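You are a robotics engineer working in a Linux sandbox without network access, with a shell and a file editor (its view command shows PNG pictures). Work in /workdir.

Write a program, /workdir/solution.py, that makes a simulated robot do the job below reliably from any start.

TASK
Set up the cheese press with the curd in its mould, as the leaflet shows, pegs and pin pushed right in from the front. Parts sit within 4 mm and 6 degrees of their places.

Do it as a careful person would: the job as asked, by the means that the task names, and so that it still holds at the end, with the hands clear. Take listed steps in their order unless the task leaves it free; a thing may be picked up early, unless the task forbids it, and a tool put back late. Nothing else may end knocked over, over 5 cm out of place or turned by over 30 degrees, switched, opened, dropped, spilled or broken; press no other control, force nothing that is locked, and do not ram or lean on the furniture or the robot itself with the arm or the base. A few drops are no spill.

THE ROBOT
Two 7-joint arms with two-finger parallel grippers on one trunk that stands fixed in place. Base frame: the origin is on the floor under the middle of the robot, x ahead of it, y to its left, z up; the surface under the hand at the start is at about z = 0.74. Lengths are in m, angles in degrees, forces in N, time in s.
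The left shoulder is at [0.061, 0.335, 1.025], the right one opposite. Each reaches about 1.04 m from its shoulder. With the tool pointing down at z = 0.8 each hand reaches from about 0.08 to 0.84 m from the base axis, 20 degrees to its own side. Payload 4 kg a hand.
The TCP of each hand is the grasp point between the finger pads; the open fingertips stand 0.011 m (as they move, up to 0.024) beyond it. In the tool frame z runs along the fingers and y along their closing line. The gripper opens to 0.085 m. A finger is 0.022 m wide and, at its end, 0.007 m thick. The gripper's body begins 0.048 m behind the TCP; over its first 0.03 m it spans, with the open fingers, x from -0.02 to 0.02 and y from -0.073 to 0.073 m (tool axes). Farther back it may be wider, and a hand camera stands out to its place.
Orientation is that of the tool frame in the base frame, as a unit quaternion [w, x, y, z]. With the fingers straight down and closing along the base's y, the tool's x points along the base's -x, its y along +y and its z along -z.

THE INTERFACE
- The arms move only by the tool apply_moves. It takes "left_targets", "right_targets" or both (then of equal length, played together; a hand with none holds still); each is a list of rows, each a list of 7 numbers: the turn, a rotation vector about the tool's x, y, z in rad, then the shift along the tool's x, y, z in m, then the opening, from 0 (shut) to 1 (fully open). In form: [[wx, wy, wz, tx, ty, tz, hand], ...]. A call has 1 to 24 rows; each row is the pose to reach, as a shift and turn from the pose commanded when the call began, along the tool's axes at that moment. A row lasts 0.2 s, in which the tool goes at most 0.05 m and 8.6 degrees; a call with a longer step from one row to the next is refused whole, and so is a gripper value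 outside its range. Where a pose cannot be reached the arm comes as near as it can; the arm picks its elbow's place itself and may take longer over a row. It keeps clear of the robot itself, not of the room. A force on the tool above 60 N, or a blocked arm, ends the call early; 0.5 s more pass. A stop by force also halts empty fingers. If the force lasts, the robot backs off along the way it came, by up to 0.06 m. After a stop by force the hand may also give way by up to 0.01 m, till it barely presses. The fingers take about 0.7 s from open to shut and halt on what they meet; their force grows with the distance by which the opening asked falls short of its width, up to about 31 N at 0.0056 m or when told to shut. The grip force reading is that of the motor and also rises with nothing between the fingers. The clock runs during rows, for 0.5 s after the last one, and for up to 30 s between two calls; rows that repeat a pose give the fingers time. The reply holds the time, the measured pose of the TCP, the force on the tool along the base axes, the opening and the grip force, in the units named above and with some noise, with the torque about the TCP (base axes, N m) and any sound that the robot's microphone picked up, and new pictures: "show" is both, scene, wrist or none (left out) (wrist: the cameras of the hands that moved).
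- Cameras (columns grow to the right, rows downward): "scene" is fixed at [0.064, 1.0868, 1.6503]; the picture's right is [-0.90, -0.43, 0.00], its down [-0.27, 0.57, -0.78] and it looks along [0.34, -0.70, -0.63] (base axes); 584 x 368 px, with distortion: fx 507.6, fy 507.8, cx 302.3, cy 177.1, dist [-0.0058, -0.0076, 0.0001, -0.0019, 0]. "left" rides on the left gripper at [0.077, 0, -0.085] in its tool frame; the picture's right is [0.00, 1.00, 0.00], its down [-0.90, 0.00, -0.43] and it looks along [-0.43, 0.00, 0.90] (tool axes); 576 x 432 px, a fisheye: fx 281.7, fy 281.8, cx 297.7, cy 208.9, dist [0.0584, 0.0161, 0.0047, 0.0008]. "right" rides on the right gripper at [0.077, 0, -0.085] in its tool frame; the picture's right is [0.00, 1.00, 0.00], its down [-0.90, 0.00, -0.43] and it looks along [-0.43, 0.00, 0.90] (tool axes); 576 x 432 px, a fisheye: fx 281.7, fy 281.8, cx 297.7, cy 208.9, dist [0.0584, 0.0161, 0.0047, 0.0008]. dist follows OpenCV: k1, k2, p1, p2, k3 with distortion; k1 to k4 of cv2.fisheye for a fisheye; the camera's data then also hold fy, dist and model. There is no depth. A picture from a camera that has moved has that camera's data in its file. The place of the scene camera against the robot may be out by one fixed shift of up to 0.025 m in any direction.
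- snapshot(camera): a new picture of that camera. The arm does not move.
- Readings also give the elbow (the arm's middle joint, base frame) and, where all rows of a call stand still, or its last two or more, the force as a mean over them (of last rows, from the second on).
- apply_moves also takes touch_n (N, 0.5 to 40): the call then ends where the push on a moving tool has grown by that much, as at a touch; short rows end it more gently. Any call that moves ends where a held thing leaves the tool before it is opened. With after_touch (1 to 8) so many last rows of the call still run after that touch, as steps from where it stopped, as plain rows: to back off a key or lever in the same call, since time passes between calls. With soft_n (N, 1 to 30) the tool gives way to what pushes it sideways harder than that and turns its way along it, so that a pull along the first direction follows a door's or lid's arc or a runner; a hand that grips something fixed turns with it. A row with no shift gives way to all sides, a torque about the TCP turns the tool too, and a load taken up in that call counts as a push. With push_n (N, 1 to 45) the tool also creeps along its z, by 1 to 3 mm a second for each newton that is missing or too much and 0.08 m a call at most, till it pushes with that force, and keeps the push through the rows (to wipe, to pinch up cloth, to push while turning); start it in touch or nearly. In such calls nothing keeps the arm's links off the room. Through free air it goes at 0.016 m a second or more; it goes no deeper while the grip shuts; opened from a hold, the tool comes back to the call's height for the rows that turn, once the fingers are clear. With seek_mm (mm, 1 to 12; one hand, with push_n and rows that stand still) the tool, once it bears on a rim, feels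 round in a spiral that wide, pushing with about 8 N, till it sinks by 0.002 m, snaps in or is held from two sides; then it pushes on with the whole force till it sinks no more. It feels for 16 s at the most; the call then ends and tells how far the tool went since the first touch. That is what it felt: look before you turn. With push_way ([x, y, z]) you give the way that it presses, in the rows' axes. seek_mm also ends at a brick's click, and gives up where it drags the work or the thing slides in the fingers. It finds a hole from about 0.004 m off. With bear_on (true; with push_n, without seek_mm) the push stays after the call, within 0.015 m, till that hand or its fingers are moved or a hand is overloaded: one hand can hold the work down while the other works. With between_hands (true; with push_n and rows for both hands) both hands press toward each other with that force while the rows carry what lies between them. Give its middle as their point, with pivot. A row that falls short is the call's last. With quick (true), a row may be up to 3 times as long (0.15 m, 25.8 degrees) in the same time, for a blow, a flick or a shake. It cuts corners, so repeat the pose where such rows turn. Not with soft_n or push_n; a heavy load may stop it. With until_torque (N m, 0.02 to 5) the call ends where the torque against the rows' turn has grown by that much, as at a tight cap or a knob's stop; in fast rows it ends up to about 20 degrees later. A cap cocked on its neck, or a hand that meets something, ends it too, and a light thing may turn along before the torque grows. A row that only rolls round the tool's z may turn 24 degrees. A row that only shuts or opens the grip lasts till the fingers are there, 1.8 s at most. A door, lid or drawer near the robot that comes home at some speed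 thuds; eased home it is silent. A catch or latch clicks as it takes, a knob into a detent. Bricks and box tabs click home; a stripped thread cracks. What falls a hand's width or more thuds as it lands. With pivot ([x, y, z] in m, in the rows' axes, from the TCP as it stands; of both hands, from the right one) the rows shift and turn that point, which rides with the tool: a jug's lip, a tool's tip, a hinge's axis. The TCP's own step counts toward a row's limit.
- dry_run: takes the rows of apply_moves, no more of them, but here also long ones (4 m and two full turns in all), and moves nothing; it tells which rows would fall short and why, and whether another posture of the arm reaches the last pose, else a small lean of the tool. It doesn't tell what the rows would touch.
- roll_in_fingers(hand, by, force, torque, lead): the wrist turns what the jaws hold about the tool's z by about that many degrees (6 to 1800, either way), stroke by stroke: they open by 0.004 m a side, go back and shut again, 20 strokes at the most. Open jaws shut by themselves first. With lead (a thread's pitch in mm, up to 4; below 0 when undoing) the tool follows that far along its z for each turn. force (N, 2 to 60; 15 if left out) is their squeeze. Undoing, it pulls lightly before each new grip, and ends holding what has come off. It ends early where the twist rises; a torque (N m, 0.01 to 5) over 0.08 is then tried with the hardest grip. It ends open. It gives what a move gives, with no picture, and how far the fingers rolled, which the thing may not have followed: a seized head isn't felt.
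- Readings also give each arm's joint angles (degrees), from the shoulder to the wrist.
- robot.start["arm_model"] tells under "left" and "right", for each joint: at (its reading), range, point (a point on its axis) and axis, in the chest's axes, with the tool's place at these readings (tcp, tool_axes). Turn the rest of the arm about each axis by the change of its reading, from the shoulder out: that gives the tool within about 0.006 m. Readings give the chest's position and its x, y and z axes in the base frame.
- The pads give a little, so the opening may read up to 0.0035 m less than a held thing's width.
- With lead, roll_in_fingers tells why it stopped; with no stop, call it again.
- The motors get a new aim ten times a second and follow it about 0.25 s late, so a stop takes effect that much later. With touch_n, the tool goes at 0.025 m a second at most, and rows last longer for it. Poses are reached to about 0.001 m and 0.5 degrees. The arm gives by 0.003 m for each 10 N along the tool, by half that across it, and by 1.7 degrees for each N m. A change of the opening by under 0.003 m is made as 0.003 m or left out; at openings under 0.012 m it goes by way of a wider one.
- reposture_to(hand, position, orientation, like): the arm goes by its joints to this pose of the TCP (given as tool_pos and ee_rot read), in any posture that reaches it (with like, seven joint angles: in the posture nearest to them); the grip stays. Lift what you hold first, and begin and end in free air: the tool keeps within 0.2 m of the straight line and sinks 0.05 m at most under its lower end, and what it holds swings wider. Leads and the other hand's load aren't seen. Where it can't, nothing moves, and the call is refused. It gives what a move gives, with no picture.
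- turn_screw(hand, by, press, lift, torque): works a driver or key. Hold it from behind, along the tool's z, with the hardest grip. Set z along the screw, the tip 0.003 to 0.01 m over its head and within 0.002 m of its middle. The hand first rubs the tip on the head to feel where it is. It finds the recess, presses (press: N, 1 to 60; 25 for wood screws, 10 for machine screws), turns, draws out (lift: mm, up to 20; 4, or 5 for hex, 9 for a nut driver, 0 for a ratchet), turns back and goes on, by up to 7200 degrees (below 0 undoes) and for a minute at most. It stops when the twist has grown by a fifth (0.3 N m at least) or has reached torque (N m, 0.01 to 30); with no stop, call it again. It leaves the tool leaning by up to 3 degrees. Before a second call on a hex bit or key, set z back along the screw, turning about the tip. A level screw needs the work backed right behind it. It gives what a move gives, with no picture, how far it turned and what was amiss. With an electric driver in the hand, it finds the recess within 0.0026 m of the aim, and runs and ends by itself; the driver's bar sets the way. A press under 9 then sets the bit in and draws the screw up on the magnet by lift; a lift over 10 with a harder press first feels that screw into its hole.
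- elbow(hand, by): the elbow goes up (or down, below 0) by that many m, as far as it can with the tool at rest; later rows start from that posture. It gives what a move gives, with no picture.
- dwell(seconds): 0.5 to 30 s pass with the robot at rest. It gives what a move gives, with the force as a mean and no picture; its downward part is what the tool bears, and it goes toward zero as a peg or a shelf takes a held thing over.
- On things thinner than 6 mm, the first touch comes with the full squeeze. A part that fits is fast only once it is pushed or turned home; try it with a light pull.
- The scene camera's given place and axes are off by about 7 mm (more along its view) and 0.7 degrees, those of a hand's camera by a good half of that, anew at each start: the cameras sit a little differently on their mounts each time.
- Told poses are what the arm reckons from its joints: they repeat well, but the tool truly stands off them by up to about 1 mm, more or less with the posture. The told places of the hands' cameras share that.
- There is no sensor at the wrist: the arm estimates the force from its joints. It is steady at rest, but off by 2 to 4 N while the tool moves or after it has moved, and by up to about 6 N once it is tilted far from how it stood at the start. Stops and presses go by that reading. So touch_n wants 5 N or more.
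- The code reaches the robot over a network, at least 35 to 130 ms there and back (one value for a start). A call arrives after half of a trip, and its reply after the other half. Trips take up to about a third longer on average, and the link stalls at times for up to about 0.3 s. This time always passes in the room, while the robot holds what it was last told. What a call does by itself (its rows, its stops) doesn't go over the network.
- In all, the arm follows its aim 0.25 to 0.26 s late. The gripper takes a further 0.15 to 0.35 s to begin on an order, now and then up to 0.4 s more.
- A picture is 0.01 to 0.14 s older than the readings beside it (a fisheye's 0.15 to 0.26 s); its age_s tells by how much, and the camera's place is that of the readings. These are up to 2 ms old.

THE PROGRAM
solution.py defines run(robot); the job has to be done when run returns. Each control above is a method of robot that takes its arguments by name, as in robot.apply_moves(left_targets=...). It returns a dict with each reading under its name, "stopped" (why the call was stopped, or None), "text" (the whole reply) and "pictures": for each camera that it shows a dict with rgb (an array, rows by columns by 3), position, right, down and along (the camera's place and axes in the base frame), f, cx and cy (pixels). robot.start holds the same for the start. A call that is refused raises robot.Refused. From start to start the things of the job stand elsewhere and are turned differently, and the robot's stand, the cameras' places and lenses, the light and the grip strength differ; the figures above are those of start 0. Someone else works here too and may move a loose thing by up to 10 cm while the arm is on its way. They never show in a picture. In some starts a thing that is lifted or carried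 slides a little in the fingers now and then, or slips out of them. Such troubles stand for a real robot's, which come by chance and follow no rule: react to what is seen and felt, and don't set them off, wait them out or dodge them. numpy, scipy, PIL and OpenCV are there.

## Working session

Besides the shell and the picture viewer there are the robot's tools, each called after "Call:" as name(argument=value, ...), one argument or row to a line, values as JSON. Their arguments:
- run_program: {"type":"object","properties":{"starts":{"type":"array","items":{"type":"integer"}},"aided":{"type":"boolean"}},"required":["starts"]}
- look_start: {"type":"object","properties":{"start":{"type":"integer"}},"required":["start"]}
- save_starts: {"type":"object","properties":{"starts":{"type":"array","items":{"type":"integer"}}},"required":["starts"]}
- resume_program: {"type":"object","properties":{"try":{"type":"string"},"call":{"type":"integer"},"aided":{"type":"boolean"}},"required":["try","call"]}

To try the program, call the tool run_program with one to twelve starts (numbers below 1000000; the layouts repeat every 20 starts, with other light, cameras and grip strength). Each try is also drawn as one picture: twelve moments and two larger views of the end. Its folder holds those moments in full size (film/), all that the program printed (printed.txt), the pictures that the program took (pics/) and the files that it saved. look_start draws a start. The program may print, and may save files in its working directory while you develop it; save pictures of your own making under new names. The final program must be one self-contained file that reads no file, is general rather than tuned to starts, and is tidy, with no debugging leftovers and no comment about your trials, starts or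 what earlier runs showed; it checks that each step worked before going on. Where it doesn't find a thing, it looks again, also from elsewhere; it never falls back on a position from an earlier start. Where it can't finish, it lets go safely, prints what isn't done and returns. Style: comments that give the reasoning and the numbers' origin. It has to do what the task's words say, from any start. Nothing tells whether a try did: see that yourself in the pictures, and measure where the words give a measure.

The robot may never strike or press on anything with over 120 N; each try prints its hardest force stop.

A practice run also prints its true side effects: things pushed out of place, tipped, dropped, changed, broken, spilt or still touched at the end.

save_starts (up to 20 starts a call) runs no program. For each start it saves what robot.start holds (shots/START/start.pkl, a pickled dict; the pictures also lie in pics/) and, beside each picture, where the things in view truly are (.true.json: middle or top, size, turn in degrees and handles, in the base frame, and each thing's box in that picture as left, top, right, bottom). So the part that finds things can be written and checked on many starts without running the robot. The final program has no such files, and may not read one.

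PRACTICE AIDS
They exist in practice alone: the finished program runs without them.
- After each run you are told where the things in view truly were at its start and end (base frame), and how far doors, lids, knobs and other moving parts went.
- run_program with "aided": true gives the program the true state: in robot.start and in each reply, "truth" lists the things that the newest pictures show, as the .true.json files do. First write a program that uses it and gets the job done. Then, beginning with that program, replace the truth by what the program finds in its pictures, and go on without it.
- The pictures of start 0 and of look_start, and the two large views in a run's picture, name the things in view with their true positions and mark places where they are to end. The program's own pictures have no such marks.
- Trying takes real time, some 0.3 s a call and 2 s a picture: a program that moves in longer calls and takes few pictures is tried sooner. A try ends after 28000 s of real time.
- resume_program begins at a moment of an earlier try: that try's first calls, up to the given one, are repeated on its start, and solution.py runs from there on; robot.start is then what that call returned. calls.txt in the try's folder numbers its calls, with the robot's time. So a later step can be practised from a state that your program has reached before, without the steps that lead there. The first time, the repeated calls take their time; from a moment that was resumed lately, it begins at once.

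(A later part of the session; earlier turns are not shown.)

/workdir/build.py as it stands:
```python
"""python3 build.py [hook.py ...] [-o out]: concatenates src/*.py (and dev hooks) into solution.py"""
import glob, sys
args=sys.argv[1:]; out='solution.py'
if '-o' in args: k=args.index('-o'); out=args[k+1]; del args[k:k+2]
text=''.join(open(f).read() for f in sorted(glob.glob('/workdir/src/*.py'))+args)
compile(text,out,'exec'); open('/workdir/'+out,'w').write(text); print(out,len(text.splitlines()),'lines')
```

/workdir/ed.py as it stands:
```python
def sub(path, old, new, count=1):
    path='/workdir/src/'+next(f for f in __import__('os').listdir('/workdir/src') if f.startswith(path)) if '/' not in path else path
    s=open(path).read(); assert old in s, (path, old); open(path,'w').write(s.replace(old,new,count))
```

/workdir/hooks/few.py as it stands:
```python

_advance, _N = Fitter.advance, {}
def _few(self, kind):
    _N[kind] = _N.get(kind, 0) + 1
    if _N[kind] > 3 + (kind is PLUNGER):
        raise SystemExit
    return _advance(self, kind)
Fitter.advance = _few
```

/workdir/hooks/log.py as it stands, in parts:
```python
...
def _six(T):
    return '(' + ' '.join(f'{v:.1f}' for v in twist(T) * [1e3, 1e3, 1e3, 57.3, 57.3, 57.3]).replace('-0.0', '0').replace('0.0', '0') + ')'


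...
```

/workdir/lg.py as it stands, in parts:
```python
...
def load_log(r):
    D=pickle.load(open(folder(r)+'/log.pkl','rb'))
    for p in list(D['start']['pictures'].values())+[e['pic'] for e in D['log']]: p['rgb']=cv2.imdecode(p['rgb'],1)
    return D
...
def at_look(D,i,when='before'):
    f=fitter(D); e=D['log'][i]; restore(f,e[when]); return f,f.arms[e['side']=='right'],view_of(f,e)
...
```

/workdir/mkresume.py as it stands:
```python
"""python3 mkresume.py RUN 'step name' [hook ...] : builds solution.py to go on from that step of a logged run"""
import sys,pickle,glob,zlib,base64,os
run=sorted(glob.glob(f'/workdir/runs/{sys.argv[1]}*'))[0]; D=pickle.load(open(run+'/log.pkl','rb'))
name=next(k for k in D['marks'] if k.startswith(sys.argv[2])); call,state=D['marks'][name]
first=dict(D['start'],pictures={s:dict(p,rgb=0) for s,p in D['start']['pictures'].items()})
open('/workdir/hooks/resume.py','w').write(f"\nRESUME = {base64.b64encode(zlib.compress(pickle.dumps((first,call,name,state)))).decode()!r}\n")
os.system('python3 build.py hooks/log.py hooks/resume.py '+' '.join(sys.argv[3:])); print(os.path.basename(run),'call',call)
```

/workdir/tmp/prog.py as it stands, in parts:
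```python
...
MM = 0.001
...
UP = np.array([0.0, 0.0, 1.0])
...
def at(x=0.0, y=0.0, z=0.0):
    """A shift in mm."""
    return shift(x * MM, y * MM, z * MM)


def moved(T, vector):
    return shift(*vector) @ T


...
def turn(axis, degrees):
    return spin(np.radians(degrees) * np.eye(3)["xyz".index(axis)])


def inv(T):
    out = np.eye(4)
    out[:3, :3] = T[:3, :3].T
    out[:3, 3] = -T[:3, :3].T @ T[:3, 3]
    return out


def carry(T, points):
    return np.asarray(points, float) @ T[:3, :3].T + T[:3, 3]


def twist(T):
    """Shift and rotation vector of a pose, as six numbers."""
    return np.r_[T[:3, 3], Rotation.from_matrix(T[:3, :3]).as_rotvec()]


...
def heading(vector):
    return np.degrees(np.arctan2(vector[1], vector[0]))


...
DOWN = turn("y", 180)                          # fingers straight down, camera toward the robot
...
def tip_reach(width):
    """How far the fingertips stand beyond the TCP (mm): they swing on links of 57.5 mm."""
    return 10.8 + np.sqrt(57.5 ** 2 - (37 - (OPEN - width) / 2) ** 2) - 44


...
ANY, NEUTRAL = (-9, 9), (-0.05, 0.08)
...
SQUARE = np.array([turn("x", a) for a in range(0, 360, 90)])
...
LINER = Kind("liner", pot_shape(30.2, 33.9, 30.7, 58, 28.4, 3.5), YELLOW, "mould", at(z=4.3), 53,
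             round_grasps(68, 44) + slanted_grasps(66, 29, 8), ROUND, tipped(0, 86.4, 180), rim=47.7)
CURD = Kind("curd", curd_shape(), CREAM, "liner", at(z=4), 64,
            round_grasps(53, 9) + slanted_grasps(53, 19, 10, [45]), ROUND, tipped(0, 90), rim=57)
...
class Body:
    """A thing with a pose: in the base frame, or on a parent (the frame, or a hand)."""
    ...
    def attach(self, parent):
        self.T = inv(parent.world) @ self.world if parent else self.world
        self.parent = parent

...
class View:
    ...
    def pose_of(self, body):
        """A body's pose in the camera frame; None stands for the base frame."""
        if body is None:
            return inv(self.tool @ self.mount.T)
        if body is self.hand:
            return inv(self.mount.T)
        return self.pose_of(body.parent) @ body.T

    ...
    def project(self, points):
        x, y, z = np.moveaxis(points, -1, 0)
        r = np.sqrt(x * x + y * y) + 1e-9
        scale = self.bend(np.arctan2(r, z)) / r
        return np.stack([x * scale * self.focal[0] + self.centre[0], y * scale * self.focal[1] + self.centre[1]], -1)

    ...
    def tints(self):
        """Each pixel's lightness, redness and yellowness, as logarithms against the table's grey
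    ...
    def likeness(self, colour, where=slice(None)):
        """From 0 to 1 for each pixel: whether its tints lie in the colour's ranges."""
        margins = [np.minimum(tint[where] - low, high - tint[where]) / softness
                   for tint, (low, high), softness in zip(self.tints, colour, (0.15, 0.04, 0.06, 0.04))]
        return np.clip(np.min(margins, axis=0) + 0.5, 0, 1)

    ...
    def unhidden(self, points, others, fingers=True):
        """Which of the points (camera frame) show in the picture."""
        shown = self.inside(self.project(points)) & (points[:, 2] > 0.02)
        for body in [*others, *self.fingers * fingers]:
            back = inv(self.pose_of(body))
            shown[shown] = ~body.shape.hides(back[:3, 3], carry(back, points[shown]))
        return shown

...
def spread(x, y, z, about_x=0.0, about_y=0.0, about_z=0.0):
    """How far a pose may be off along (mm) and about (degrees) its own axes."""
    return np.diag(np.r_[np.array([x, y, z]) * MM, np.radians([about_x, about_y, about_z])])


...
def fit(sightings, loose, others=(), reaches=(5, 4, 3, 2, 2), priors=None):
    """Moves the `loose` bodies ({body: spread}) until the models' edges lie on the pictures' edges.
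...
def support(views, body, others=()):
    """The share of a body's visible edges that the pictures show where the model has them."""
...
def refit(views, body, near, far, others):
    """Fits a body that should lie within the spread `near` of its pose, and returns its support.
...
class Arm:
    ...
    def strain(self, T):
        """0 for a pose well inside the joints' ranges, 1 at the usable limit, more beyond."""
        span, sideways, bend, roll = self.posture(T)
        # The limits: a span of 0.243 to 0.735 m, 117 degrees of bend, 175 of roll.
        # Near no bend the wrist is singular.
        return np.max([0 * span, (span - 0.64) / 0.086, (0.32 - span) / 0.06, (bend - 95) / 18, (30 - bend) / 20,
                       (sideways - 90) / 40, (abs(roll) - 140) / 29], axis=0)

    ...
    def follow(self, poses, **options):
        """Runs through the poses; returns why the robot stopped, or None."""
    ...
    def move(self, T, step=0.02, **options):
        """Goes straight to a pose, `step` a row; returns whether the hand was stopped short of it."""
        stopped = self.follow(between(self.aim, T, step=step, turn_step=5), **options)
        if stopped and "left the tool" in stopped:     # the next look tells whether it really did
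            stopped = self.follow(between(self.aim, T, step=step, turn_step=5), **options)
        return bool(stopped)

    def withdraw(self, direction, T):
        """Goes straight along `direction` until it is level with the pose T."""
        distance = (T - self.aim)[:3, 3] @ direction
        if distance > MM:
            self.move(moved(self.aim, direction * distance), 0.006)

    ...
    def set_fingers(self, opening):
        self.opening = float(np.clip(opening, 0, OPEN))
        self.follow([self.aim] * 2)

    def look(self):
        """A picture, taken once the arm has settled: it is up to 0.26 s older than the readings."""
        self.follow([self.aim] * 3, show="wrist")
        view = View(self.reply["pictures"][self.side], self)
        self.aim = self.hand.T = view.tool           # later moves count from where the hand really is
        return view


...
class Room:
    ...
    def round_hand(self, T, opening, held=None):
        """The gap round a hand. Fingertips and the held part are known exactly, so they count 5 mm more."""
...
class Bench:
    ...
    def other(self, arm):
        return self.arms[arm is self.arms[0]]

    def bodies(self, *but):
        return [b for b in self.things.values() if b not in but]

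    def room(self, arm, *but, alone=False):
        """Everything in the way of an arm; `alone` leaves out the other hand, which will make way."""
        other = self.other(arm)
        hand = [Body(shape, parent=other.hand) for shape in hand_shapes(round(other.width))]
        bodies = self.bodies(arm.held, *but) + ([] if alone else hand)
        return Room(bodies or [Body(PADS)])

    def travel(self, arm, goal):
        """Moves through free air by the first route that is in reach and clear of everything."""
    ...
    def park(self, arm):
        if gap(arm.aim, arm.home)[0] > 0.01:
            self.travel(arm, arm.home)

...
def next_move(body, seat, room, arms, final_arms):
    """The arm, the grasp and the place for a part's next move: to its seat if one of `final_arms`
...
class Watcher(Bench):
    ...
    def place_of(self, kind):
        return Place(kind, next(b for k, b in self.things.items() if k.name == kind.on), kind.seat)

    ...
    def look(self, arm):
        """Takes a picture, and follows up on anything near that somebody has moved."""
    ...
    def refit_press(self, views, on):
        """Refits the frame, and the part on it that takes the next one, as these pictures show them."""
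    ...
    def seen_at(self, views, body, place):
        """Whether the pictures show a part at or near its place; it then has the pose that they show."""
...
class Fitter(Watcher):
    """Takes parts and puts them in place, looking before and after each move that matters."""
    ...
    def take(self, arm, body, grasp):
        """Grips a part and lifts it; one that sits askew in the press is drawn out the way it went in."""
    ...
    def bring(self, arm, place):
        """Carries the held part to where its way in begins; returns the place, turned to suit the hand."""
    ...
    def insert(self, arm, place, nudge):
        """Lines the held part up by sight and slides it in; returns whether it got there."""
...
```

```bash
cd /workdir && ls hooks; for r in 022 023 024 025 026 027 028; do echo "== $r"; grep -v '^\[' runs/${r}_*/printed.txt | cut -c1-200 | head -24; done; ls runs/026_start0
```

```text
curd.py
few.py
log.py
resume.py
survey0.py
track.py
== 022
wait 261.1 [0.507, 0.0749, 0.9097] [-1.7, 2.1, -1.2] 0.0432 4.0 None
wait 263.7 [0.507, 0.0749, 0.9097] [-1.7, 2.2, -1.2] 0.0432 3.9 None
0 264.5 [0.507, 0.0749, 0.9097] [-1.6, 2.1, -1.1] 0.0432 4.2 None
1 265.3 [0.5068, 0.0749, 0.9084] [-1.3, 2.6, -0.8] 0.0432 4.2 None
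2 266.1 [0.5069, 0.0748, 0.907] [-1.5, 2.5, -0.8] 0.0432 4.4 None
3 266.9 [0.5069, 0.0748, 0.9068] [-1.4, 2.6, -0.7] 0.0432 3.4 None
4 267.7 [0.507, 0.0747, 0.9051] [-1.6, 2.6, -0.8] 0.0432 4.1 None
5 268.4 [0.507, 0.0748, 0.9038] [-0.6, 2.7, -0.6] 0.0432 4.2 None
6 269.2 [0.5069, 0.0748, 0.9035] [-0.6, 2.8, -0.6] 0.0432 3.7 None
7 270.0 [0.5071, 0.0749, 0.9019] [-0.6, 2.4, -0.2] 0.0432 3.7 None
8 270.8 [0.5069, 0.0749, 0.9009] [-1.0, 2.3, 0.0] 0.0432 4.5 None
9 271.6 [0.5069, 0.0749, 0.9006] [-1.0, 2.3, 0.0] 0.0432 3.7 None
== 023
curd: left 0 1.0
  held [ 9.6  0.   8.2  0.  -7.   0. ] 0.3
  held [ 18.7   0.    4.3   0.  -10.5   0. ] 0.32
  held [-0.7  0.   0.   0.   0.3  0. ] 0.29
check_hold:1282 < line_up:1305 < bring:1300 < fit_part:1401 < _fit:1503 < run:1410 < run:1519
<run_path>.Trouble: the curd isn't in the hand
== 024
56 245.0 [0.4608, 0.5334, 0.7814] [-0.7, 1.4, 0.1] 0.0564 0.0 
52.5 246.7 [0.4608, 0.5334, 0.7814] [-0.7, 1.4, 0.2] 0.0523 0.0 
49 248.7 [0.461, 0.5334, 0.7811] [0.0, 1.6, 0.5] 0.0492 0.0 stopped in row 3 (left hand): the held thing left the tool; the comman
45.5 250.1 [0.4613, 0.5336, 0.7819] [0.6, 2.5, 2.0] 0.0439 3.9 
45.5 251.3 [0.4613, 0.5336, 0.7819] [0.7, 2.6, 2.2] 0.0439 4.1 
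45.5 252.5 [0.4612, 0.5336, 0.7819] [0.6, 2.7, 2.4] 0.0439 4.2 
0 253.7 [0.4609, 0.5333, 0.7846] [-0.8, 2.3, -0.8] 0.0437 3.0 
1 254.7 [0.461, 0.5333, 0.7887] [-0.4, 2.6, 0.3] 0.0463 0.0 stopped in row 3 (left hand): the held thing left the tool; the comman
2 256.6 [0.461, 0.5332, 0.7935] [-0.6, 2.5, 0.8] 0.0461 0.1 
3 257.8 [0.4609, 0.5333, 0.7935] [-0.7, 2.7, 0.3] 0.0461 0.8 
4 259.0 [0.4608, 0.5333, 0.7936] [-0.8, 2.6, 1.3] 0.0461 0.8 
5 260.2 [0.4608, 0.5332, 0.7936] [-0.8, 2.6, 1.3] 0.0461 0.3 
== 025
47.5 0.7663 [-0.7, 2.0, 2.6] 48.0 1.7  | up 0.7854 [-0.8, 0.7, -1.8] 48.0 1.4  | shake 0.7852 [0.0, 1.8, -0.2] 48.0 1.2  | 
47.5 0.7671 [-2.4, 2.0, 4.6] 45.6 3.6  | up 0.7858 [-1.5, 2.5, -1.4] 45.6 3.0  | shake 0.7853 [-0.3, 1.0, 0.6] 43.9 0.0 LOST | 
46.5 0.7654 [-0.2, 2.6, 0.6] 47.3 0.0  | up 0.7856 [-0.7, 2.0, -0.4] 47.3 0.1  | shake 0.7851 [-1.1, 1.5, 0.5] 46.3 0.0  | 
46.5 0.7652 [-1.1, 2.2, 0.0] 46.3 0.0  | up 0.7857 [-0.5, 1.2, -0.9] 46.3 0.2  | shake 0.785 [-1.8, 1.4, 0.3] 46.3 0.1  | 
45.5 0.7654 [-1.9, 2.5, 0.9] 45.1 0.1  | up 0.7858 [-1.2, 3.4, -1.1] 45.1 0.0  | shake 0.7852 [0.5, 1.6, -0.3] 45.1 0.0  | 
45.5 0.7653 [-0.1, 2.7, 0.3] 45.1 0.0  | up 0.7854 [-0.7, 2.8, -0.5] 45.1 0.0  | shake 0.785 [-0.4, 1.7, -0.5] 45.1 0.1  | 
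== 026
69.1 -> 45: 45.1 45.1 z 45.1 45.1 45.1 45.1 x 45.1 45.1 45.1 y 45.1 45.1 45.1 
69.1 -> 45: 45.1 45.1 z 45.1 45.1 45.1 45.1 x 45.1 45.1 45.1 y 45.1 45.1 45.1 
69.1 -> 45: 45.1 45.1 z 45.1 45.1 45.1 45.1 x 45.1 45.1 45.1 y 45.1 45.1 45.1 
69.1 -> 45: 45.1 45.1 z 45.1 45.1 45.1 45.1 x 45.1 45.1 45.1 y 45.1 45.1 45.1 
69.1 -> 45: 45.1 45.1 z 45.1 45.1 45.1 45.1 x 45.1 45.1 45.1 y 45.1 45.1 45.1 
69.1 -> 45: 45.1 45.1 z 45.1 45.1 45.1 45.1 x 45.1 45.1 45.1 y 45.1 45.1 45.1 
69.1 -> 45: 45.1 45.1 z 45.1 45.1 45.1 45.1 x 45.1 45.1 45.1 y 45.1 45.1 45.1 
69.1 -> 45: 45.1 45.1 z 45.1 45.1 45.1 45.1 x 45.1 45.1 45.1 y 45.1 45.1 45.1 
69.1 -> 45: 45.1 45.1 z 45.1 45.1 45.1 45.1 x 45.1 45.1 45.1 y 45.1 45.1 45.1 
69.1 -> 45: 45.1 45.1 z 45.1 45.1 45.1 45.1 x 45.1 45.1 45.1 y 45.1 45.1 45.1 
== 027
-> 49: 47.5/2.3 (1.8s) 47.5/1.6 47.5/2.1 up 47.5/1.1 47.5/1.2 47.5/1.7 z 47.5/1.9 47.5/2.3 47.5/1.5 
-> 49: 48.0/3.0 (1.4s) 47.5/2.1 47.5/2.1 up 47.5/2.1 47.5/1.9 47.5/1.7 z 47.5/1.8 47.5/1.7 47.5/2.1 
-> 48: 46.8/2.8 (1.2s) 46.3/2.0 46.8/3.3 up 46.3/2.7 46.3/2.1 46.3/2.5 z 46.3/2.4 46.3/2.9 46.3/2.2 
-> 48: 46.8/2.7 (1.4s) 46.8/2.1 46.8/2.4 up 46.8/2.1 46.8/2.7 46.8/2.2 z 46.8/2.1 46.8/2.9 46.8/2.3 
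-> 47.5: 46.1/3.7 (1.4s) 46.1/4.1 46.1/3.5 up 45.6/2.7 45.6/2.4 45.6/3.3 z 46.1/2.9 46.1/2.5 46.1/3.5 
-> 47.5: 46.3/3.8 (1.4s) 46.3/2.7 46.3/3.2 up 46.1/2.5 46.1/2.6 46.1/2.7 z 46.1/2.1 46.1/2.2 46.1/2.2 
-> 47: 45.6/4.5 (1.2s) 45.6/3.8 45.6/3.6 up 45.6/2.9 45.6/3.6 45.6/2.7 z 45.6/3.3 45.6/2.8 45.6/2.6 
-> 47: 44.9/4.8 (1.4s) 44.9/4.7 44.9/3.9 up 44.9/3.4 44.9/4.0 44.9/3.9 z 44.9/3.6 44.9/4.3 44.9/4.0 
-> 46: 46.8/2.0! (2.2s) 46.3/0.8 46.3/1.8 up 46.3/1.1 46.3/1.1 46.3/0.8 z 46.3/0.9 46.3/0.8 46.3/1.4 
-> 46: 44.4/3.3 (1.4s) 44.4/2.5 44.4/2.7 up 44.4/2.0 44.4/2.3 44.4/2.1 z 44.4/1.6 44.4/2.1 44.4/2.0 
== 028
-> 49: 48.0/2.2 47.5/1.1 47.5/1.9 47.5/1.5 49.9/0.1! 260.4 stopped in row 12 (left hand): the held thing left the tool; the commanded pose is now the measured one
49.9/0.0 49.9/0.3 49.9/0.1 
calls.txt
film
film.png
printed.txt
solution.py
```

```bash
cd /workdir && export OMP_NUM_THREADS=1 OPENBLAS_NUM_THREADS=1 PYTHONPATH=$PYTHONPATH:/workdir; cat > tmp/c1.py <<'EOF'
from lg import *
for run,idx in (('033_start1',(35,42,43,44)),('033_start4',(54,59,60)),('029',range(0,8)),('031_start4',range(34,44))):
    D=load_log(run)
    for i in idx:
        if i>=len(D['log']) or D['log'][i]['who'].split('<')[0] not in('put','look_at','let_go'): continue
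        f,a,v=at_look(D,i,'after')
        if f.things[LINER].parent is None: continue
        f.things.pop(CURD,None); b=Body(CURD.shape,CURD.seat,f.things[LINER],CURD); o=f.bodies()
        pts=carry(v.pose_of(b),b.shape.skin); u,w=v.project(pts[v.unhidden(pts,[b,*o])]).round().astype(int).T
        if not len(u): continue
        fit([(v,b)],{b:spread(1.5,1.5,1,0.5,0.5,0)},o,(6,4,3,2,2))
        print(run,i,D['log'][i]['step'],len(u),[np.percentile(t[w,u],(20,50,80)).round(2).tolist() for t in v.tints[:3]],round(support([v],b,o),2),(twist(inv(CURD.seat)@b.T)[:3]*1e3).round(1))
EOF
python3 tmp/c1.py; python3 lg.py 033_start4 58 59 60
```

```text
033_start1 35 liner 227 [[-1.52, -1.29, -0.89], [0.29, 0.31, 0.34], [1.05, 1.2, 1.3]] 0.14 [-1.  -0.  -0.1]
033_start1 42 curd 370 [[-1.36, -0.76, -0.14], [0.15, 0.18, 0.23], [0.37, 0.51, 0.81]] 0.37 [-0.1  0.3 -0.1]
033_start1 43 curd 325 [[-1.08, -0.47, -0.04], [0.15, 0.18, 0.23], [0.36, 0.48, 0.87]] 0.47 [-1.3  0.  -0. ]
033_start1 44 curd 334 [[-1.32, -0.64, -0.09], [0.15, 0.19, 0.24], [0.37, 0.57, 0.92]] 0.38 [-0.3 -1.   0. ]
033_start4 54 liner 224 [[-1.55, -1.35, -1.15], [0.27, 0.29, 0.32], [0.92, 1.07, 1.19]] 0.13 [-0.9 -0.  -0. ]
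033_start4 59 curd 121 [[-1.29, -1.05, -0.95], [0.29, 0.3, 0.32], [1.19, 1.28, 1.37]] 0.07 [ 0.1 -0.  -0. ]
033_start4 60 curd 33 [[-1.53, -1.37, -1.27], [0.28, 0.32, 0.34], [1.0, 1.18, 1.25]] 0.02 [0. 0. 0.]
029 5 curd 209 [[-1.13, -0.35, -0.13], [0.12, 0.13, 0.21], [0.3, 0.34, 0.75]] 0.64 [-0.7 -1.  -0.3]
031_start4 40 curd 352 [[-1.24, -0.82, -0.25], [0.13, 0.17, 0.21], [0.33, 0.56, 0.78]] 0.21 [ 0.2 -0.2  0.1]
```

View /workdir/tmp/a.png

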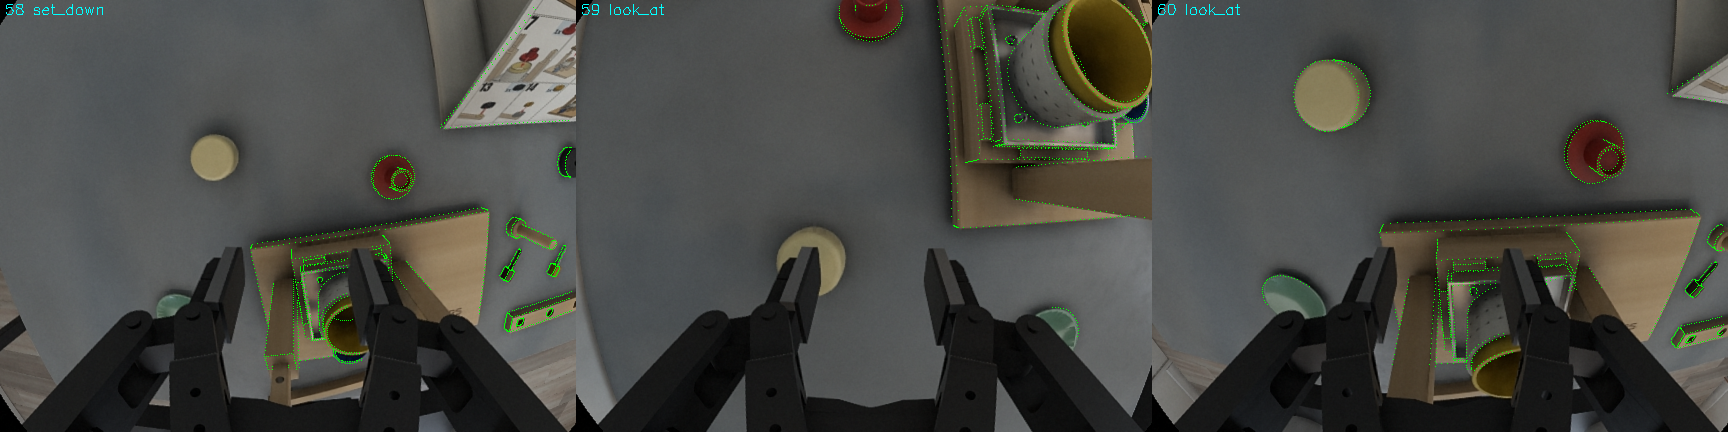

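```bash
cd /workdir && cat > tmp/e4.py <<'EOF'
from ed import sub
sub('b','BROWN = ','TAN = ANY, (0, 0.22), (0.14, 0.7), ANY         # cream in the liner\'s yellow light\nBROWN = ')
sub('d','def paint(views, body, others):\n    """The share of a body\'s visible surface that has its colour."""',
 'def paint(views, body, others, colour=None):\n    """The share of a body\'s visible surface that has its own colour, or the one given."""')
sub('d','view.likeness(body.kind.colour, (v, u))','view.likeness(colour or body.kind.colour, (v, u))')
sub('h','''        about = np.where(abs(place.own_way) * (body.kind.round or body.kind.alike is SQUARE), 0, 1)
        return refit(views, body, spread(1, 1, 1, *about), spread(5, 5, 5, *5 * about), others) > 0.35
''','''        if body.kind is CURD:                          # it has no sharp edges, and no room to sit askew
            return paint(views, body, others, TAN) > 0.3
        about = np.where(abs(place.own_way) * (body.kind.round or body.kind.alike is SQUARE), 0, 1)
        return (refit(views, body, spread(1, 1, 1, *about), spread(5, 5, 5, *5 * about), others) > 0.35
                and paint(views, body, others) > 0.08)
''')
sub('h','''            if not (self.seen_at(views, body, seat) and paint(views, body, self.bodies()) > 0.25):''','''            if not self.seen_at(views, body, seat):''')
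sub('h','if score < 0.3 and not hidden:','if score < 0.2 and not hidden:')
sub('h','''            # It pushes back by 0.65 N for each mm under 50.5. It needs 2 N to be carried and
            # keeps a dent from 7 N on; the fingers end up to 1.5 mm off the opening asked.
            arm.set_fingers(57)
            arm.set_fingers(48.5)
''','''            # It pushes back by about 0.65 N for each mm under 50.5. 2 N carry its 75 g with a good
            # margin and leave no dent. The fingers make no steps under 3 mm, so each try starts wider.
            for opening in (48.5, 47.5):
                arm.set_fingers(56)
                arm.set_fingers(opening)
                if arm.reply[arm.side + "_grasp_force"] > 1.7:
                    break
''')
sub('h','''        return short < 2.5 * MM
''','''        # After a touch the hand gives way by about 1.5 mm; a part that sits on a rim is 5 mm short or more.
        return short < 4 * MM
''')
sub('b','rim=1.5, push=1.5','rim=1.5, push=1.0')
sub('g','10 * MM, 1.5 * MM','10 * MM, MM')
EOF
export OMP_NUM_THREADS=1 OPENBLAS_NUM_THREADS=1 PYTHONPATH=$PYTHONPATH:/workdir; python3 tmp/e4.py && python3 mkresume.py 033_start1 curd hooks/few.py
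```

```text
solution.py 1803 lines
033_start1 call 124
```

Call:
resume_program(
  try="033_start1",
  call=124,
)

```text
start 1: the program ran to its end; ended at 634 s after 246 calls; force stops 0; side effects: kaas peg1 is still touched; picture: runs/034_start1/film.png
truly, at the start (base frame, m): cheese press frame middle [0.536, 0.017, 0.858], turned -89.0 degrees; whey cup middle [0.631, 0.275, 0.755], turned -14.0 degrees; drip pan middle [0.502, 0.503, 0.748], turned -127.0 degrees; cheese mould middle [0.669, 0.383, 0.765], turned -143.0 degrees; mould liner middle [0.398, 0.309, 0.769], turned -48.0 degrees; curd round middle [0.72, 0.147, 0.757], turned 126.0 degrees; mould follower middle [0.604, -0.247, 0.757], turned -95.0 degrees; guide bar middle [0.445, -0.276, 0.748], turned 92.0 degrees; locking peg middle [0.519, -0.213, 0.747], turned -103.0 degrees; locking peg middle [0.523, -0.31, 0.747], turned -102.0 degrees; plunger middle [0.665, -0.349, 0.781], turned -56.0 degrees; press lever middle [0.335, -0.252, 0.772], turned -93.0 degrees; pivot pin middle [0.543, -0.347, 0.747], turned -89.0 degrees; large press weight middle [0.554, -0.409, 0.748], turned 25.0 degrees; small press weight middle [0.699, -0.216, 0.747], turned -124.0 degrees; curd saucer middle [0.52, 0.255, 0.744], turned -90.0 degrees
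truly, at the end (base frame, m): cheese press frame middle [0.477, 0.011, 0.858], turned -69.0 degrees; whey cup middle [0.401, 0.041, 0.775], turned -68.0 degrees; drip pan middle [0.474, 0.07, 0.802], turned -69.0 degrees; cheese mould middle [0.489, 0.076, 0.823], turned -77.0 degrees; mould liner middle [0.489, 0.076, 0.831], turned -27.0 degrees; mould follower middle [0.49, 0.076, 0.857], turned -104.0 degrees; guide bar middle [0.488, 0.074, 0.908], turned 111.0 degrees; locking peg middle [0.519, -0.213, 0.747], turned -103.0 degrees; locking peg middle [0.42, 0.13, 0.921], turned -68.0 degrees; plunger middle [0.665, -0.349, 0.781], turned -56.0 degrees; press lever middle [0.335, -0.252, 0.772], turned -93.0 degrees; pivot pin middle [0.543, -0.347, 0.747], turned -89.0 degrees; large press weight middle [0.554, -0.409, 0.748], turned 25.0 degrees; small press weight middle [0.699, -0.216, 0.747], turned -124.0 degrees; curd saucer middle [0.52, 0.255, 0.744], turned -90.0 degrees

[curd c124 L0] l2 in:47.0 seen(0 0 0 0 0 0)0.39/0.00 
[follower c150 L7] r0 in:-0.5 seen(0.4 0 -0.3 0.1 -0.1 0)0.79/0.92 
[guide bar c175 L14] r2 in:-0.2 seen(-0.8 0.5 0 0 0.3 0)0.79/0.77 
[left peg c198 L21] l2 in-NOT:22.3 in-NOT:22.1 L29SLID(-5.7 -0.1 7.1 -0.3 2.6 0)0.47 L32hold(0 0 0 0 0.1 0)0.41 in-NOT:15.5 L34hold(0 0 0 0 0.1 0)0.42 in-NOT:15.3 L36hold(0 0 0 -0.1 0.1 0)0.40 L37hold(0 0 0 0 0.1 0)0.42 L38SLID(4.4 0 -7.1 0 2.8 0)0.58 in-NOT:22.8 Trying again: the left peg doesn't go in.
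L40SLID(0.4 0 0.5 0.1 -7.0 0)0.75 in:0.2 seen(0.2 0.2 0 0 0 0.2)0.67/0.77 l2 in-NOT:23.8 in-NOT:23.9 in-NOT:23.0 in-NOT:22.2 in-NOT:21.3 Trying again: the left peg doesn't go in.
in:-0.0 seen(-0.2 -0.8 -0.1 0 0 0.4)0.66/0.72 l2 in-NOT:21.8 in-NOT:4.4 L70hold(0 0 0 0 0.1 0)0.39 in-NOT:22.0 L75hold(-0.2 0 -0.1 0 0 0)0.43 in-NOT:26.3 L77hold(-0.2 0 -0.1 0 0 0)0.41 in-NOT:26.1 Trying again: the left peg doesn't go in.

[end call 370 794s]
```

```bash
cd /workdir && export OMP_NUM_THREADS=1 OPENBLAS_NUM_THREADS=1 PYTHONPATH=$PYTHONPATH:/workdir; python3 lg.py 034 | tail -1 | cut -c1-900; awk '$1>=90' runs/034_start1/trace.txt | grep -E "touch_n|withdraw" | grep -v "take" | sed 's/_afollow<//; s/stopped in //; s/(left hand): the force.*//' | cut -c1-170 | sed -n '1,60p'; python3 - <<'EOF'
from lg import *
D=load_log('034')
for i in range(24,len(D['log'])):
    e=D['log'][i]; T=e['after']['things']['frame'][0]
    print(i,e['call'],(T[:2,3]*1e3).round(0).astype(int).tolist(),round(heading(T[:3,0]),1),end=' | ')
EOF
```

```text
left peg: 21l@205:hover 22l@208:take 23l@212:take 24l@216:sight 25l@218:sight 26l@221:sight 27l@224:sight 28l@227:sight 29l@230:sight 30l@232:sight 31l@234:sight 32l@237:sight 33l@240:sight 34l@242:sight 35l@245:sight 36l@248:sight 37l@250:sight 38l@253:sight 39l@255:set_down 40l@258:sight 41l@262:sight 42l@265:put 43l@268:hover 44l@271:take 45l@275:take 46l@278:sight 47l@280:sight 48l@283:sight 49l@286:sight 50l@289:sight 51l@292:sight 52l@295:sight 53l@298:sight 54l@301:sight 55l@304:sight 56l@307:sight 57l@310:set_down 58l@313:sight 59l@317:sight 60l@320:put 61l@323:hover 62l@326:take 63l@330:take 64l@333:sight 65l@335:sight 66l@338:sight 67l@341:sight 68l@345:sight 69l@347:sight 70l@350:sight 71l@352:sight 72l@354:sight 73l@357:sight 74l@360:sight 75l@363:sight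 76l@366:sight 77l@369:sight 
146 t=266 l move<insert<_dinsert 9 [-5.3 -0.  15.9] {'touch_n': 7.0} pos [567.6  71.9 885.3] F [-0.2, 0.5, -0.3] w 47.6 g 2.2  
149 t=270 l move<withdraw<put 5 [  9.2   0.1 -27.2]  pos [567.1  72.  914.1] F [-1.5, -0.3, -0.2] w 62.3 g 0.1  
171 t=307 r move<insert<_dinsert 15 [ 0.1 -0.  28.5] {'touch_n': 7.0} pos [568.1  73.9 878.4] F [-1.1, -2.2, -0.3] w 26.9 g 20.7  
174 t=312 r move<withdraw<put 7 [ -0.    0.1 -40.8]  pos [568.5  73.5 919.2] F [0.6, -1.0, -1.9] w 34.7 g 0.2  
193 t=345 r move<insert<_dinsert 22 [13.5 -0.1 41.3] {'touch_n': 7.0} pos [566.7  64.7 967.3] F [-1.3, -1.3, 0.5] w 34.0 g 24.7  
194 t=350 r move<insert<_dinsert 21 [12.9 -0.1 39.5] {'touch_n': 7.0} pos [566.5  64.6 927.3] F [0.2, 0.6, 0.3] w 34.0 g 24.8  
197 t=357 r move<withdraw<put 17 [-30.1  -0.2 -91.3]  pos [ 566.9   64.4 1022.4] F [0.7, -0.9, -0.8] w 43.7 g 0.0  
220 t=401 l move<insert<_dinsert 22 [-18.6   0.   10.6] {'touch_n': 7.0} pos [501.7 145.5 940.6] F [-1.7, -1.1, -1.4] w 14.0 g 15.2 row 16 
222 t=403 l move<withdraw<put 2 [10.2 -0.  -5.7]  pos [489.8 145.3 941.7] F [-0.7, -0.7, -1.2] w 14.0 g 15.0  
226 t=410 l move<insert<_dinsert 22 [-18.6   0.   10.6] {'touch_n': 7.0} pos [501.9 145.5 941.3] F [-1.0, -0.6, -0.3] w 14.0 g 15.6 row 18 
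228 t=412 l move<withdraw<put 2 [10.4 -0.1 -5.9]  pos [494.6 146.3 943.7] F [6.3, 1.2, -0.8] w 14.0 g 15.8  
236 t=424 l move<insert<_dinsert 22 [-18.6   0.1  11.7] {'touch_n': 7.0} pos [451.3 136.8 942.3] F [-1.0, 0.4, -0.9] w 14.0 g 15.5 row 19 
238 t=427 l move<withdraw<put 4 [15.7 -0.5 -9.8]  pos [433.  131.8 942.4] F [-0.8, -1.4, 0.7] w 14.0 g 15.8  
244 t=437 l move<insert<_dinsert 22 [-18.6   0.1  11.7] {'touch_n': 7.0} pos [444.5 133.7 943.3] F [-4.2, -1.1, -0.9] w 14.0 g 16.2 row 22 
246 t=440 l move<withdraw<put 4 [15.9 -0.  -9.9]  pos [428.1 130.  944.1] F [-1.3, -0.5, 0.0] w 14.0 g 15.9  
252 t=450 l move<insert<_dinsert 22 [-18.1   0.1  11.4] {'touch_n': 7.0} pos [436.4 133.6 944.6] F [-2.4, -1.6, -0.8] w 14.0 g 15.6 row 22 
254 t=452 l move<withdraw<put 2 [ 9.5 -0.  -5.9]  pos [427.8 133.3 944.4] F [4.1, -0.3, 0.5] w 14.0 g 15.5  
260 t=464 l move<insert<_dinsert 22 [10.2  0.1 19.3] {'touch_n': 7.0} pos [326.3 -29.3 769.9] F [0.0, -1.0, 0.8] w 14.0 g 15.6  
261 t=465 l move<insert<_dinsert 3 [1.4 0.  2.6] {'touch_n': 7.0} pos [326.4 -29.5 768.8] F [-0.6, -0.2, 3.0] w 14.0 g 15.4  
264 t=469 l move<withdraw<put 6 [-16.7  -0.3 -31.4]  pos [326.4 -29.4 803.1] F [-0.6, 0.0, -1.4] w 23.2 g 0.0  
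282 t=496 l move<insert<_dinsert 22 [-18.5   0.   10.7] {'touch_n': 7.0} pos [430.4 131.5 940.9] F [-1.5, -0.5, 0.5] w 14.0 g 16.4 row 15 
284 t=498 l move<withdraw<put 2 [ 8.9 -0.  -5.1]  pos [420.8 129.1 941.5] F [0.3, -0.6, 0.1] w 14.0 g 16.2  
288 t=505 l move<insert<_dinsert 22 [-18.5   0.   10.6] {'touch_n': 7.0} pos [430.  131.3 941.9] F [-1.3, -0.2, 0.1] w 14.0 g 16.8 row 16 
290 t=507 l move<withdraw<put 2 [ 8.8  0.  -5. ]  pos [420.2 128.6 942.7] F [-0.1, -0.2, -0.2] w 14.0 g 16.2  
294 t=513 l move<insert<_dinsert 22 [-19.1   0.   11. ] {'touch_n': 7.0} pos [430.7 131.4 940.6] F [-1.7, 0.1, -0.7] w 14.0 g 16.6 row 15 
296 t=515 l move<withdraw<put 2 [ 9.5 -0.1 -5.5]  pos [419.9 128.  939.9] F [-1.0, -0.3, 0.1] w 14.0 g 16.1  
300 t=522 l move<insert<_dinsert 22 [-19.1   0.   10.9] {'touch_n': 7.0} pos [431.2 131.2 940.9] F [-2.5, -0.9, -0.3] w 14.0 g 16.7 row 16 
302 t=524 l move<withdraw<put 2 [10.3  0.  -5.8]  pos [419.9 128.1 941.4] F [-1.4, -0.7, 0.5] w 14.0 g 16.3  
306 t=531 l move<insert<_dinsert 22 [-18.6   0.   10.6] {'touch_n': 7.0} pos [431.9 132.6 941.2] F [-1.3, -1.3, -0.6] w 14.0 g 16.7 row 18 
308 t=534 l move<withdraw<put 3 [11.1 -0.1 -6.2]  pos [418.9 129.9 941.4] F [-0.7, -0.7, -0.6] w 14.0 g 16.6  
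309 t=534 l move<withdraw<put 2 [ 9.7 -0.1 -5.4]  pos [408.  126.9 941.5] F [-1.1, -1.2, -0.6] w 14.0 g 16.9  
315 t=547 l move<insert<_dinsert 22 [10.9 -0.  19. ] {'touch_n': 7.0} pos [ 387.4 -240.5  770.9] F [-1.0, -0.5, 0.7] w 14.0 g 16.4  
316 t=549 l move<insert<_dinsert 3 [ 1.5 -0.   2.6] {'touch_n': 7.0} pos [ 387.6 -240.9  768.4] F [-0.4, 0.0, 3.1] w 14.0 g 16.6  
319 t=553 l move<withdraw<put 6 [-17.8  -0.  -31.2]  pos [ 386.8 -241.   803. ] F [0.3, -1.0, -0.7] w 23.2 g 0.1  
337 t=582 l move<insert<_dinsert 22 [-19.1  -0.   11. ] {'touch_n': 7.0} pos [432.3 131.8 941.6] F [-2.8, -1.1, -1.3] w 14.0 g 17.0 row 17 
339 t=584 l move<withdraw<put 3 [10.5 -0.  -6.1]  pos [420.3 128.8 942.6] F [-1.3, -0.3, 0.2] w 14.0 g 16.7  
343 t=592 l move<insert<_dinsert 22 [-18.5  -0.   10.7] {'touch_n': 7.0} pos [437.8 133.2 944.1] F [-8.0, -0.7, 1.2] w 14.0 g 16.7  
344 t=596 l move<insert<_dinsert 14 [-11.8  -0.    6.8] {'touch_n': 7.0} pos [450.8 136.5 946.7] F [-10.0, -1.6, 6.1] w 14.0 g 16.8  
346 t=600 l move<insert<_dinsert 6 [-2.   1.5  4.3] {'touch_n': 7.0} pos [450.3 136.1 946. ] F [-7.2, -0.6, 1.2] w 14.0 g 16.2 row 6 
348 t=603 l move<withdraw<put 5 [ 25.7   0.1 -14.7]  pos [426.1 132.1 944.8] F [2.1, 2.4, -1.1] w 14.0 g 16.9  
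356 t=614 l move<insert<_dinsert 22 [-18.5   0.   10.7] {'touch_n': 7.0} pos [401.7 120.7 939.9] F [-2.0, -1.8, -0.8] w 14.0 g 16.9 row 20 
358 t=617 l move<withdraw<put 3 [10.5 -0.1 -5.9]  pos [391.  116.3 939.5] F [0.2, -0.5, 0.3] w 14.0 g 16.2  
362 t=623 l move<insert<_dinsert 22 [-18.5  -0.   10.7] {'touch_n': 7.0} pos [398.  118.2 942. ] F [-0.9, -1.1, 0.2] w 14.0 g 16.7 row 13 
364 t=625 l move<withdraw<put 2 [ 6.7  0.  -3.8]  pos [391.1 115.9 942.2] F [0.0, -0.8, 0.0] w 14.0 g 16.7  
368 t=631 l move<insert<_dinsert 22 [-19.1   0.   11. ] {'touch_n': 7.0} pos [397.2 121.1 942.5] F [-1.7, -0.3, 0.2] w 14.0 g 17.0 row 13 
370 t=634 l move<withdraw<put 2 [ 6.9 -0.  -3.9]  pos [390.7 118.6 942.1] F [-0.3, 0.5, -0.8] w 14.0 g 16.8  
24 216 [536, 16] -88.9 | 25 218 [536, 16] -88.9 | 26 221 [536, 16] -88.9 | 27 224 [536, 16] -88.9 | 28 227 [536, 16] -89.0 | 29 230 [532, 18] -87.7 | 30 232 [521, 15] -83.7 | 31 234 [512, 15] -80.6 | 32 237 [509, 15] -79.5 | 33 240 [504, 15] -78.0 | 34 242 [505, 14] -78.0 | 35 245 [504, 15] -78.0 | 36 248 [500, 15] -76.6 | 37 250 [500, 15] -76.6 | 38 253 [500, 15] -76.6 | 39 255 [500, 15] -76.6 | 40 258 [500, 15] -76.6 | 41 262 [500, 15] -76.6 | 42 265 [500, 15] -76.6 | 43 268 [500, 15] -76.6 | 44 271 [500, 15] -76.6 | 45 275 [500, 15] -76.6 | 46 278 [496, 14] -75.1 | 47 280 [495, 14] -75.1 | 48 283 [496, 14] -75.1 | 49 286 [495, 14] -75.0 | 50 289 [495, 14] -75.0 | 51 292 [495, 15] -74.9 | 52 295 [495, 14] -74.9 | 53 298 [495, 14] -74.9 | 54 301 [495, 14] -74.9 | 55 304 [495, 14] -74.9 | 56 307 [495, 14] -74.9 | 57 310 [495, 14] -74.9 | 58 313 [495, 14] -74.9 | 59 317 [495, 14] -74.9 | 60 320 [495, 14] -74.9 | 61 323 [495, 14] -74.9 | 62 326 [495, 14] -74.9 | 63 330 [495, 14] -74.9 | 64 333 [496, 14] -74.9 | 65 335 [495, 15] -74.8 | 66 338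 [495, 15] -74.8 | 67 341 [495, 15] -74.8 | 68 345 [496, 15] -74.8 | 69 347 [496, 16] -74.9 | 70 350 [491, 16] -73.6 | 71 352 [484, 14] -71.3 | 72 354 [477, 11] -68.8 | 73 357 [477, 11] -68.8 | 74 360 [477, 11] -68.8 | 75 363 [477, 11] -68.7 | 76 366 [477, 11] -68.7 | 77 369 [477, 11] -68.7 | 
```

```bash
cd /workdir && export OMP_NUM_THREADS=1 OPENBLAS_NUM_THREADS=1 PYTHONPATH=$PYTHONPATH:/workdir; python3 lg.py 034 25 26 27 28 -s 3 -c 200,230,400,430 -r; cp tmp/a.png tmp/b.png
```

```text
(no output)
```

View /workdir/tmp/b.png

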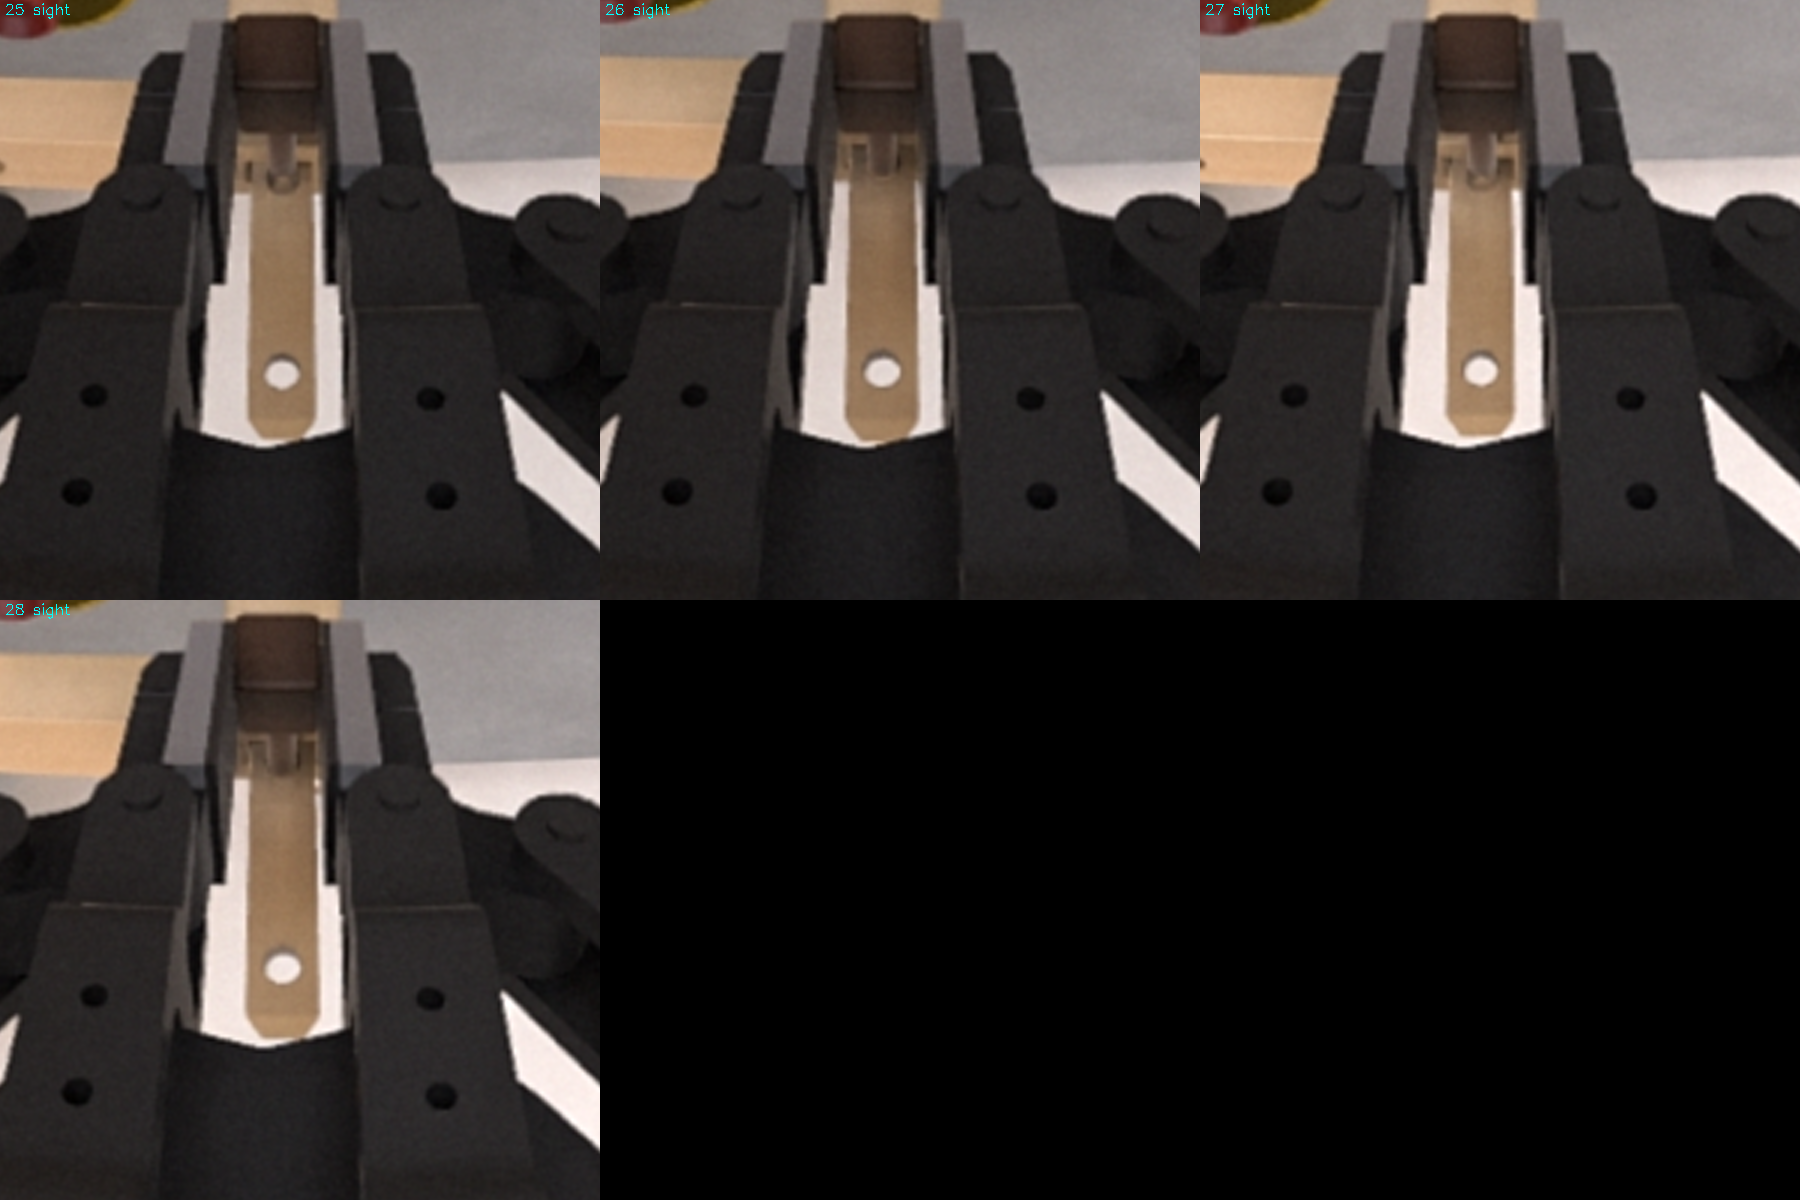

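```bash
cd /workdir && export OMP_NUM_THREADS=1 OPENBLAS_NUM_THREADS=1 PYTHONPATH=$PYTHONPATH:/workdir
cat > hooks/squeeze.py <<'EOF'

def _exp(self, kind):
    body = self.things[kind]
    seat = self.place_of(kind)
    arm, grasp, place = next_move(body, seat, self.room(self.arms[0], body, alone=True), self.arms, self.arms)
    self.take(arm, body, grasp)
    place = self.bring(arm, place)
    self.insert(arm, place, (0, 0))
    arm.set_fingers(24)
    body.attach(place.on); arm.held = None
    arm.withdraw(UP, moved(arm.aim, UP * 0.04))
    v = arm.look()
    self.refit_press([v], place.on)
    print(refit([v], body, spread(2, 1, 1, 0, 2, 2), spread(5, 3, 3, 0, 10, 10), self.bodies(body)), _six(inv(place.T) @ body.T))
    # squeeze pose: closing along the peg
    S = seat.world
    back = 34.2
    width0 = back + 19.7 - twist(inv(place.T) @ body.T)[0] * 1e3
    best = None
    for a in self.arms:
        for lean in (35, -35, 45, -45):
            for flip in (0, 180):
                g = lambda w, lean=lean, flip=flip: S @ at(back - w / 2, 0, -8) @ turn('z', 90) @ turn('y', -lean) @ turn('z', flip) @ DOWN @ at(z=-tip_reach(w))
                T = g(width0)
                c = a.strain(T) + abs(lean) / 100; sp = self.room(a, alone=True).round_hand(T, 85)
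                if sp > 0.004 and (best is None or c < best[0]):
                    best = c, a, g, lean, flip, sp
    c, a, g, lean, flip, sp = best
    print('squeeze', a.side, lean, flip, round(c, 2), sp, width0)
    self.park(self.other(a))
    if a is arm:
        a.withdraw(UP, moved(a.aim, UP * 0.05))
    a.set_fingers(85)
    T = g(width0); out = -T[:3, 2]
    self.travel(a, moved(T, out * 0.05))
    self.refit_press([a.look()], place.on); S = seat.world
    a.move(g(width0), 0.004, touch_n=7); a.look()
    for k in range(12):
        w = min(a.width, width0)
        a.opening = w - (4 if k < 10 else 9)
        a.follow([g(w - 1.5)] * 4)
        print(f"ask {a.opening:.1f} w {a.width:.1f} g {a.reply[a.side + '_grasp_force']} F {a.reply[a.side + '_force']}", [l for l in a.reply['text'].splitlines() if 'heard' in l])
    a.look()
    a.set_fingers(a.width + 12)
    a.move(moved(a.aim, out * 0.05), 0.006); a.look()
    raise SystemExit

Fitter.advance = _exp
EOF
python3 mkresume.py 034 left hooks/squeeze.py
```

```text
solution.py 1843 lines
034_start1 call 198
```

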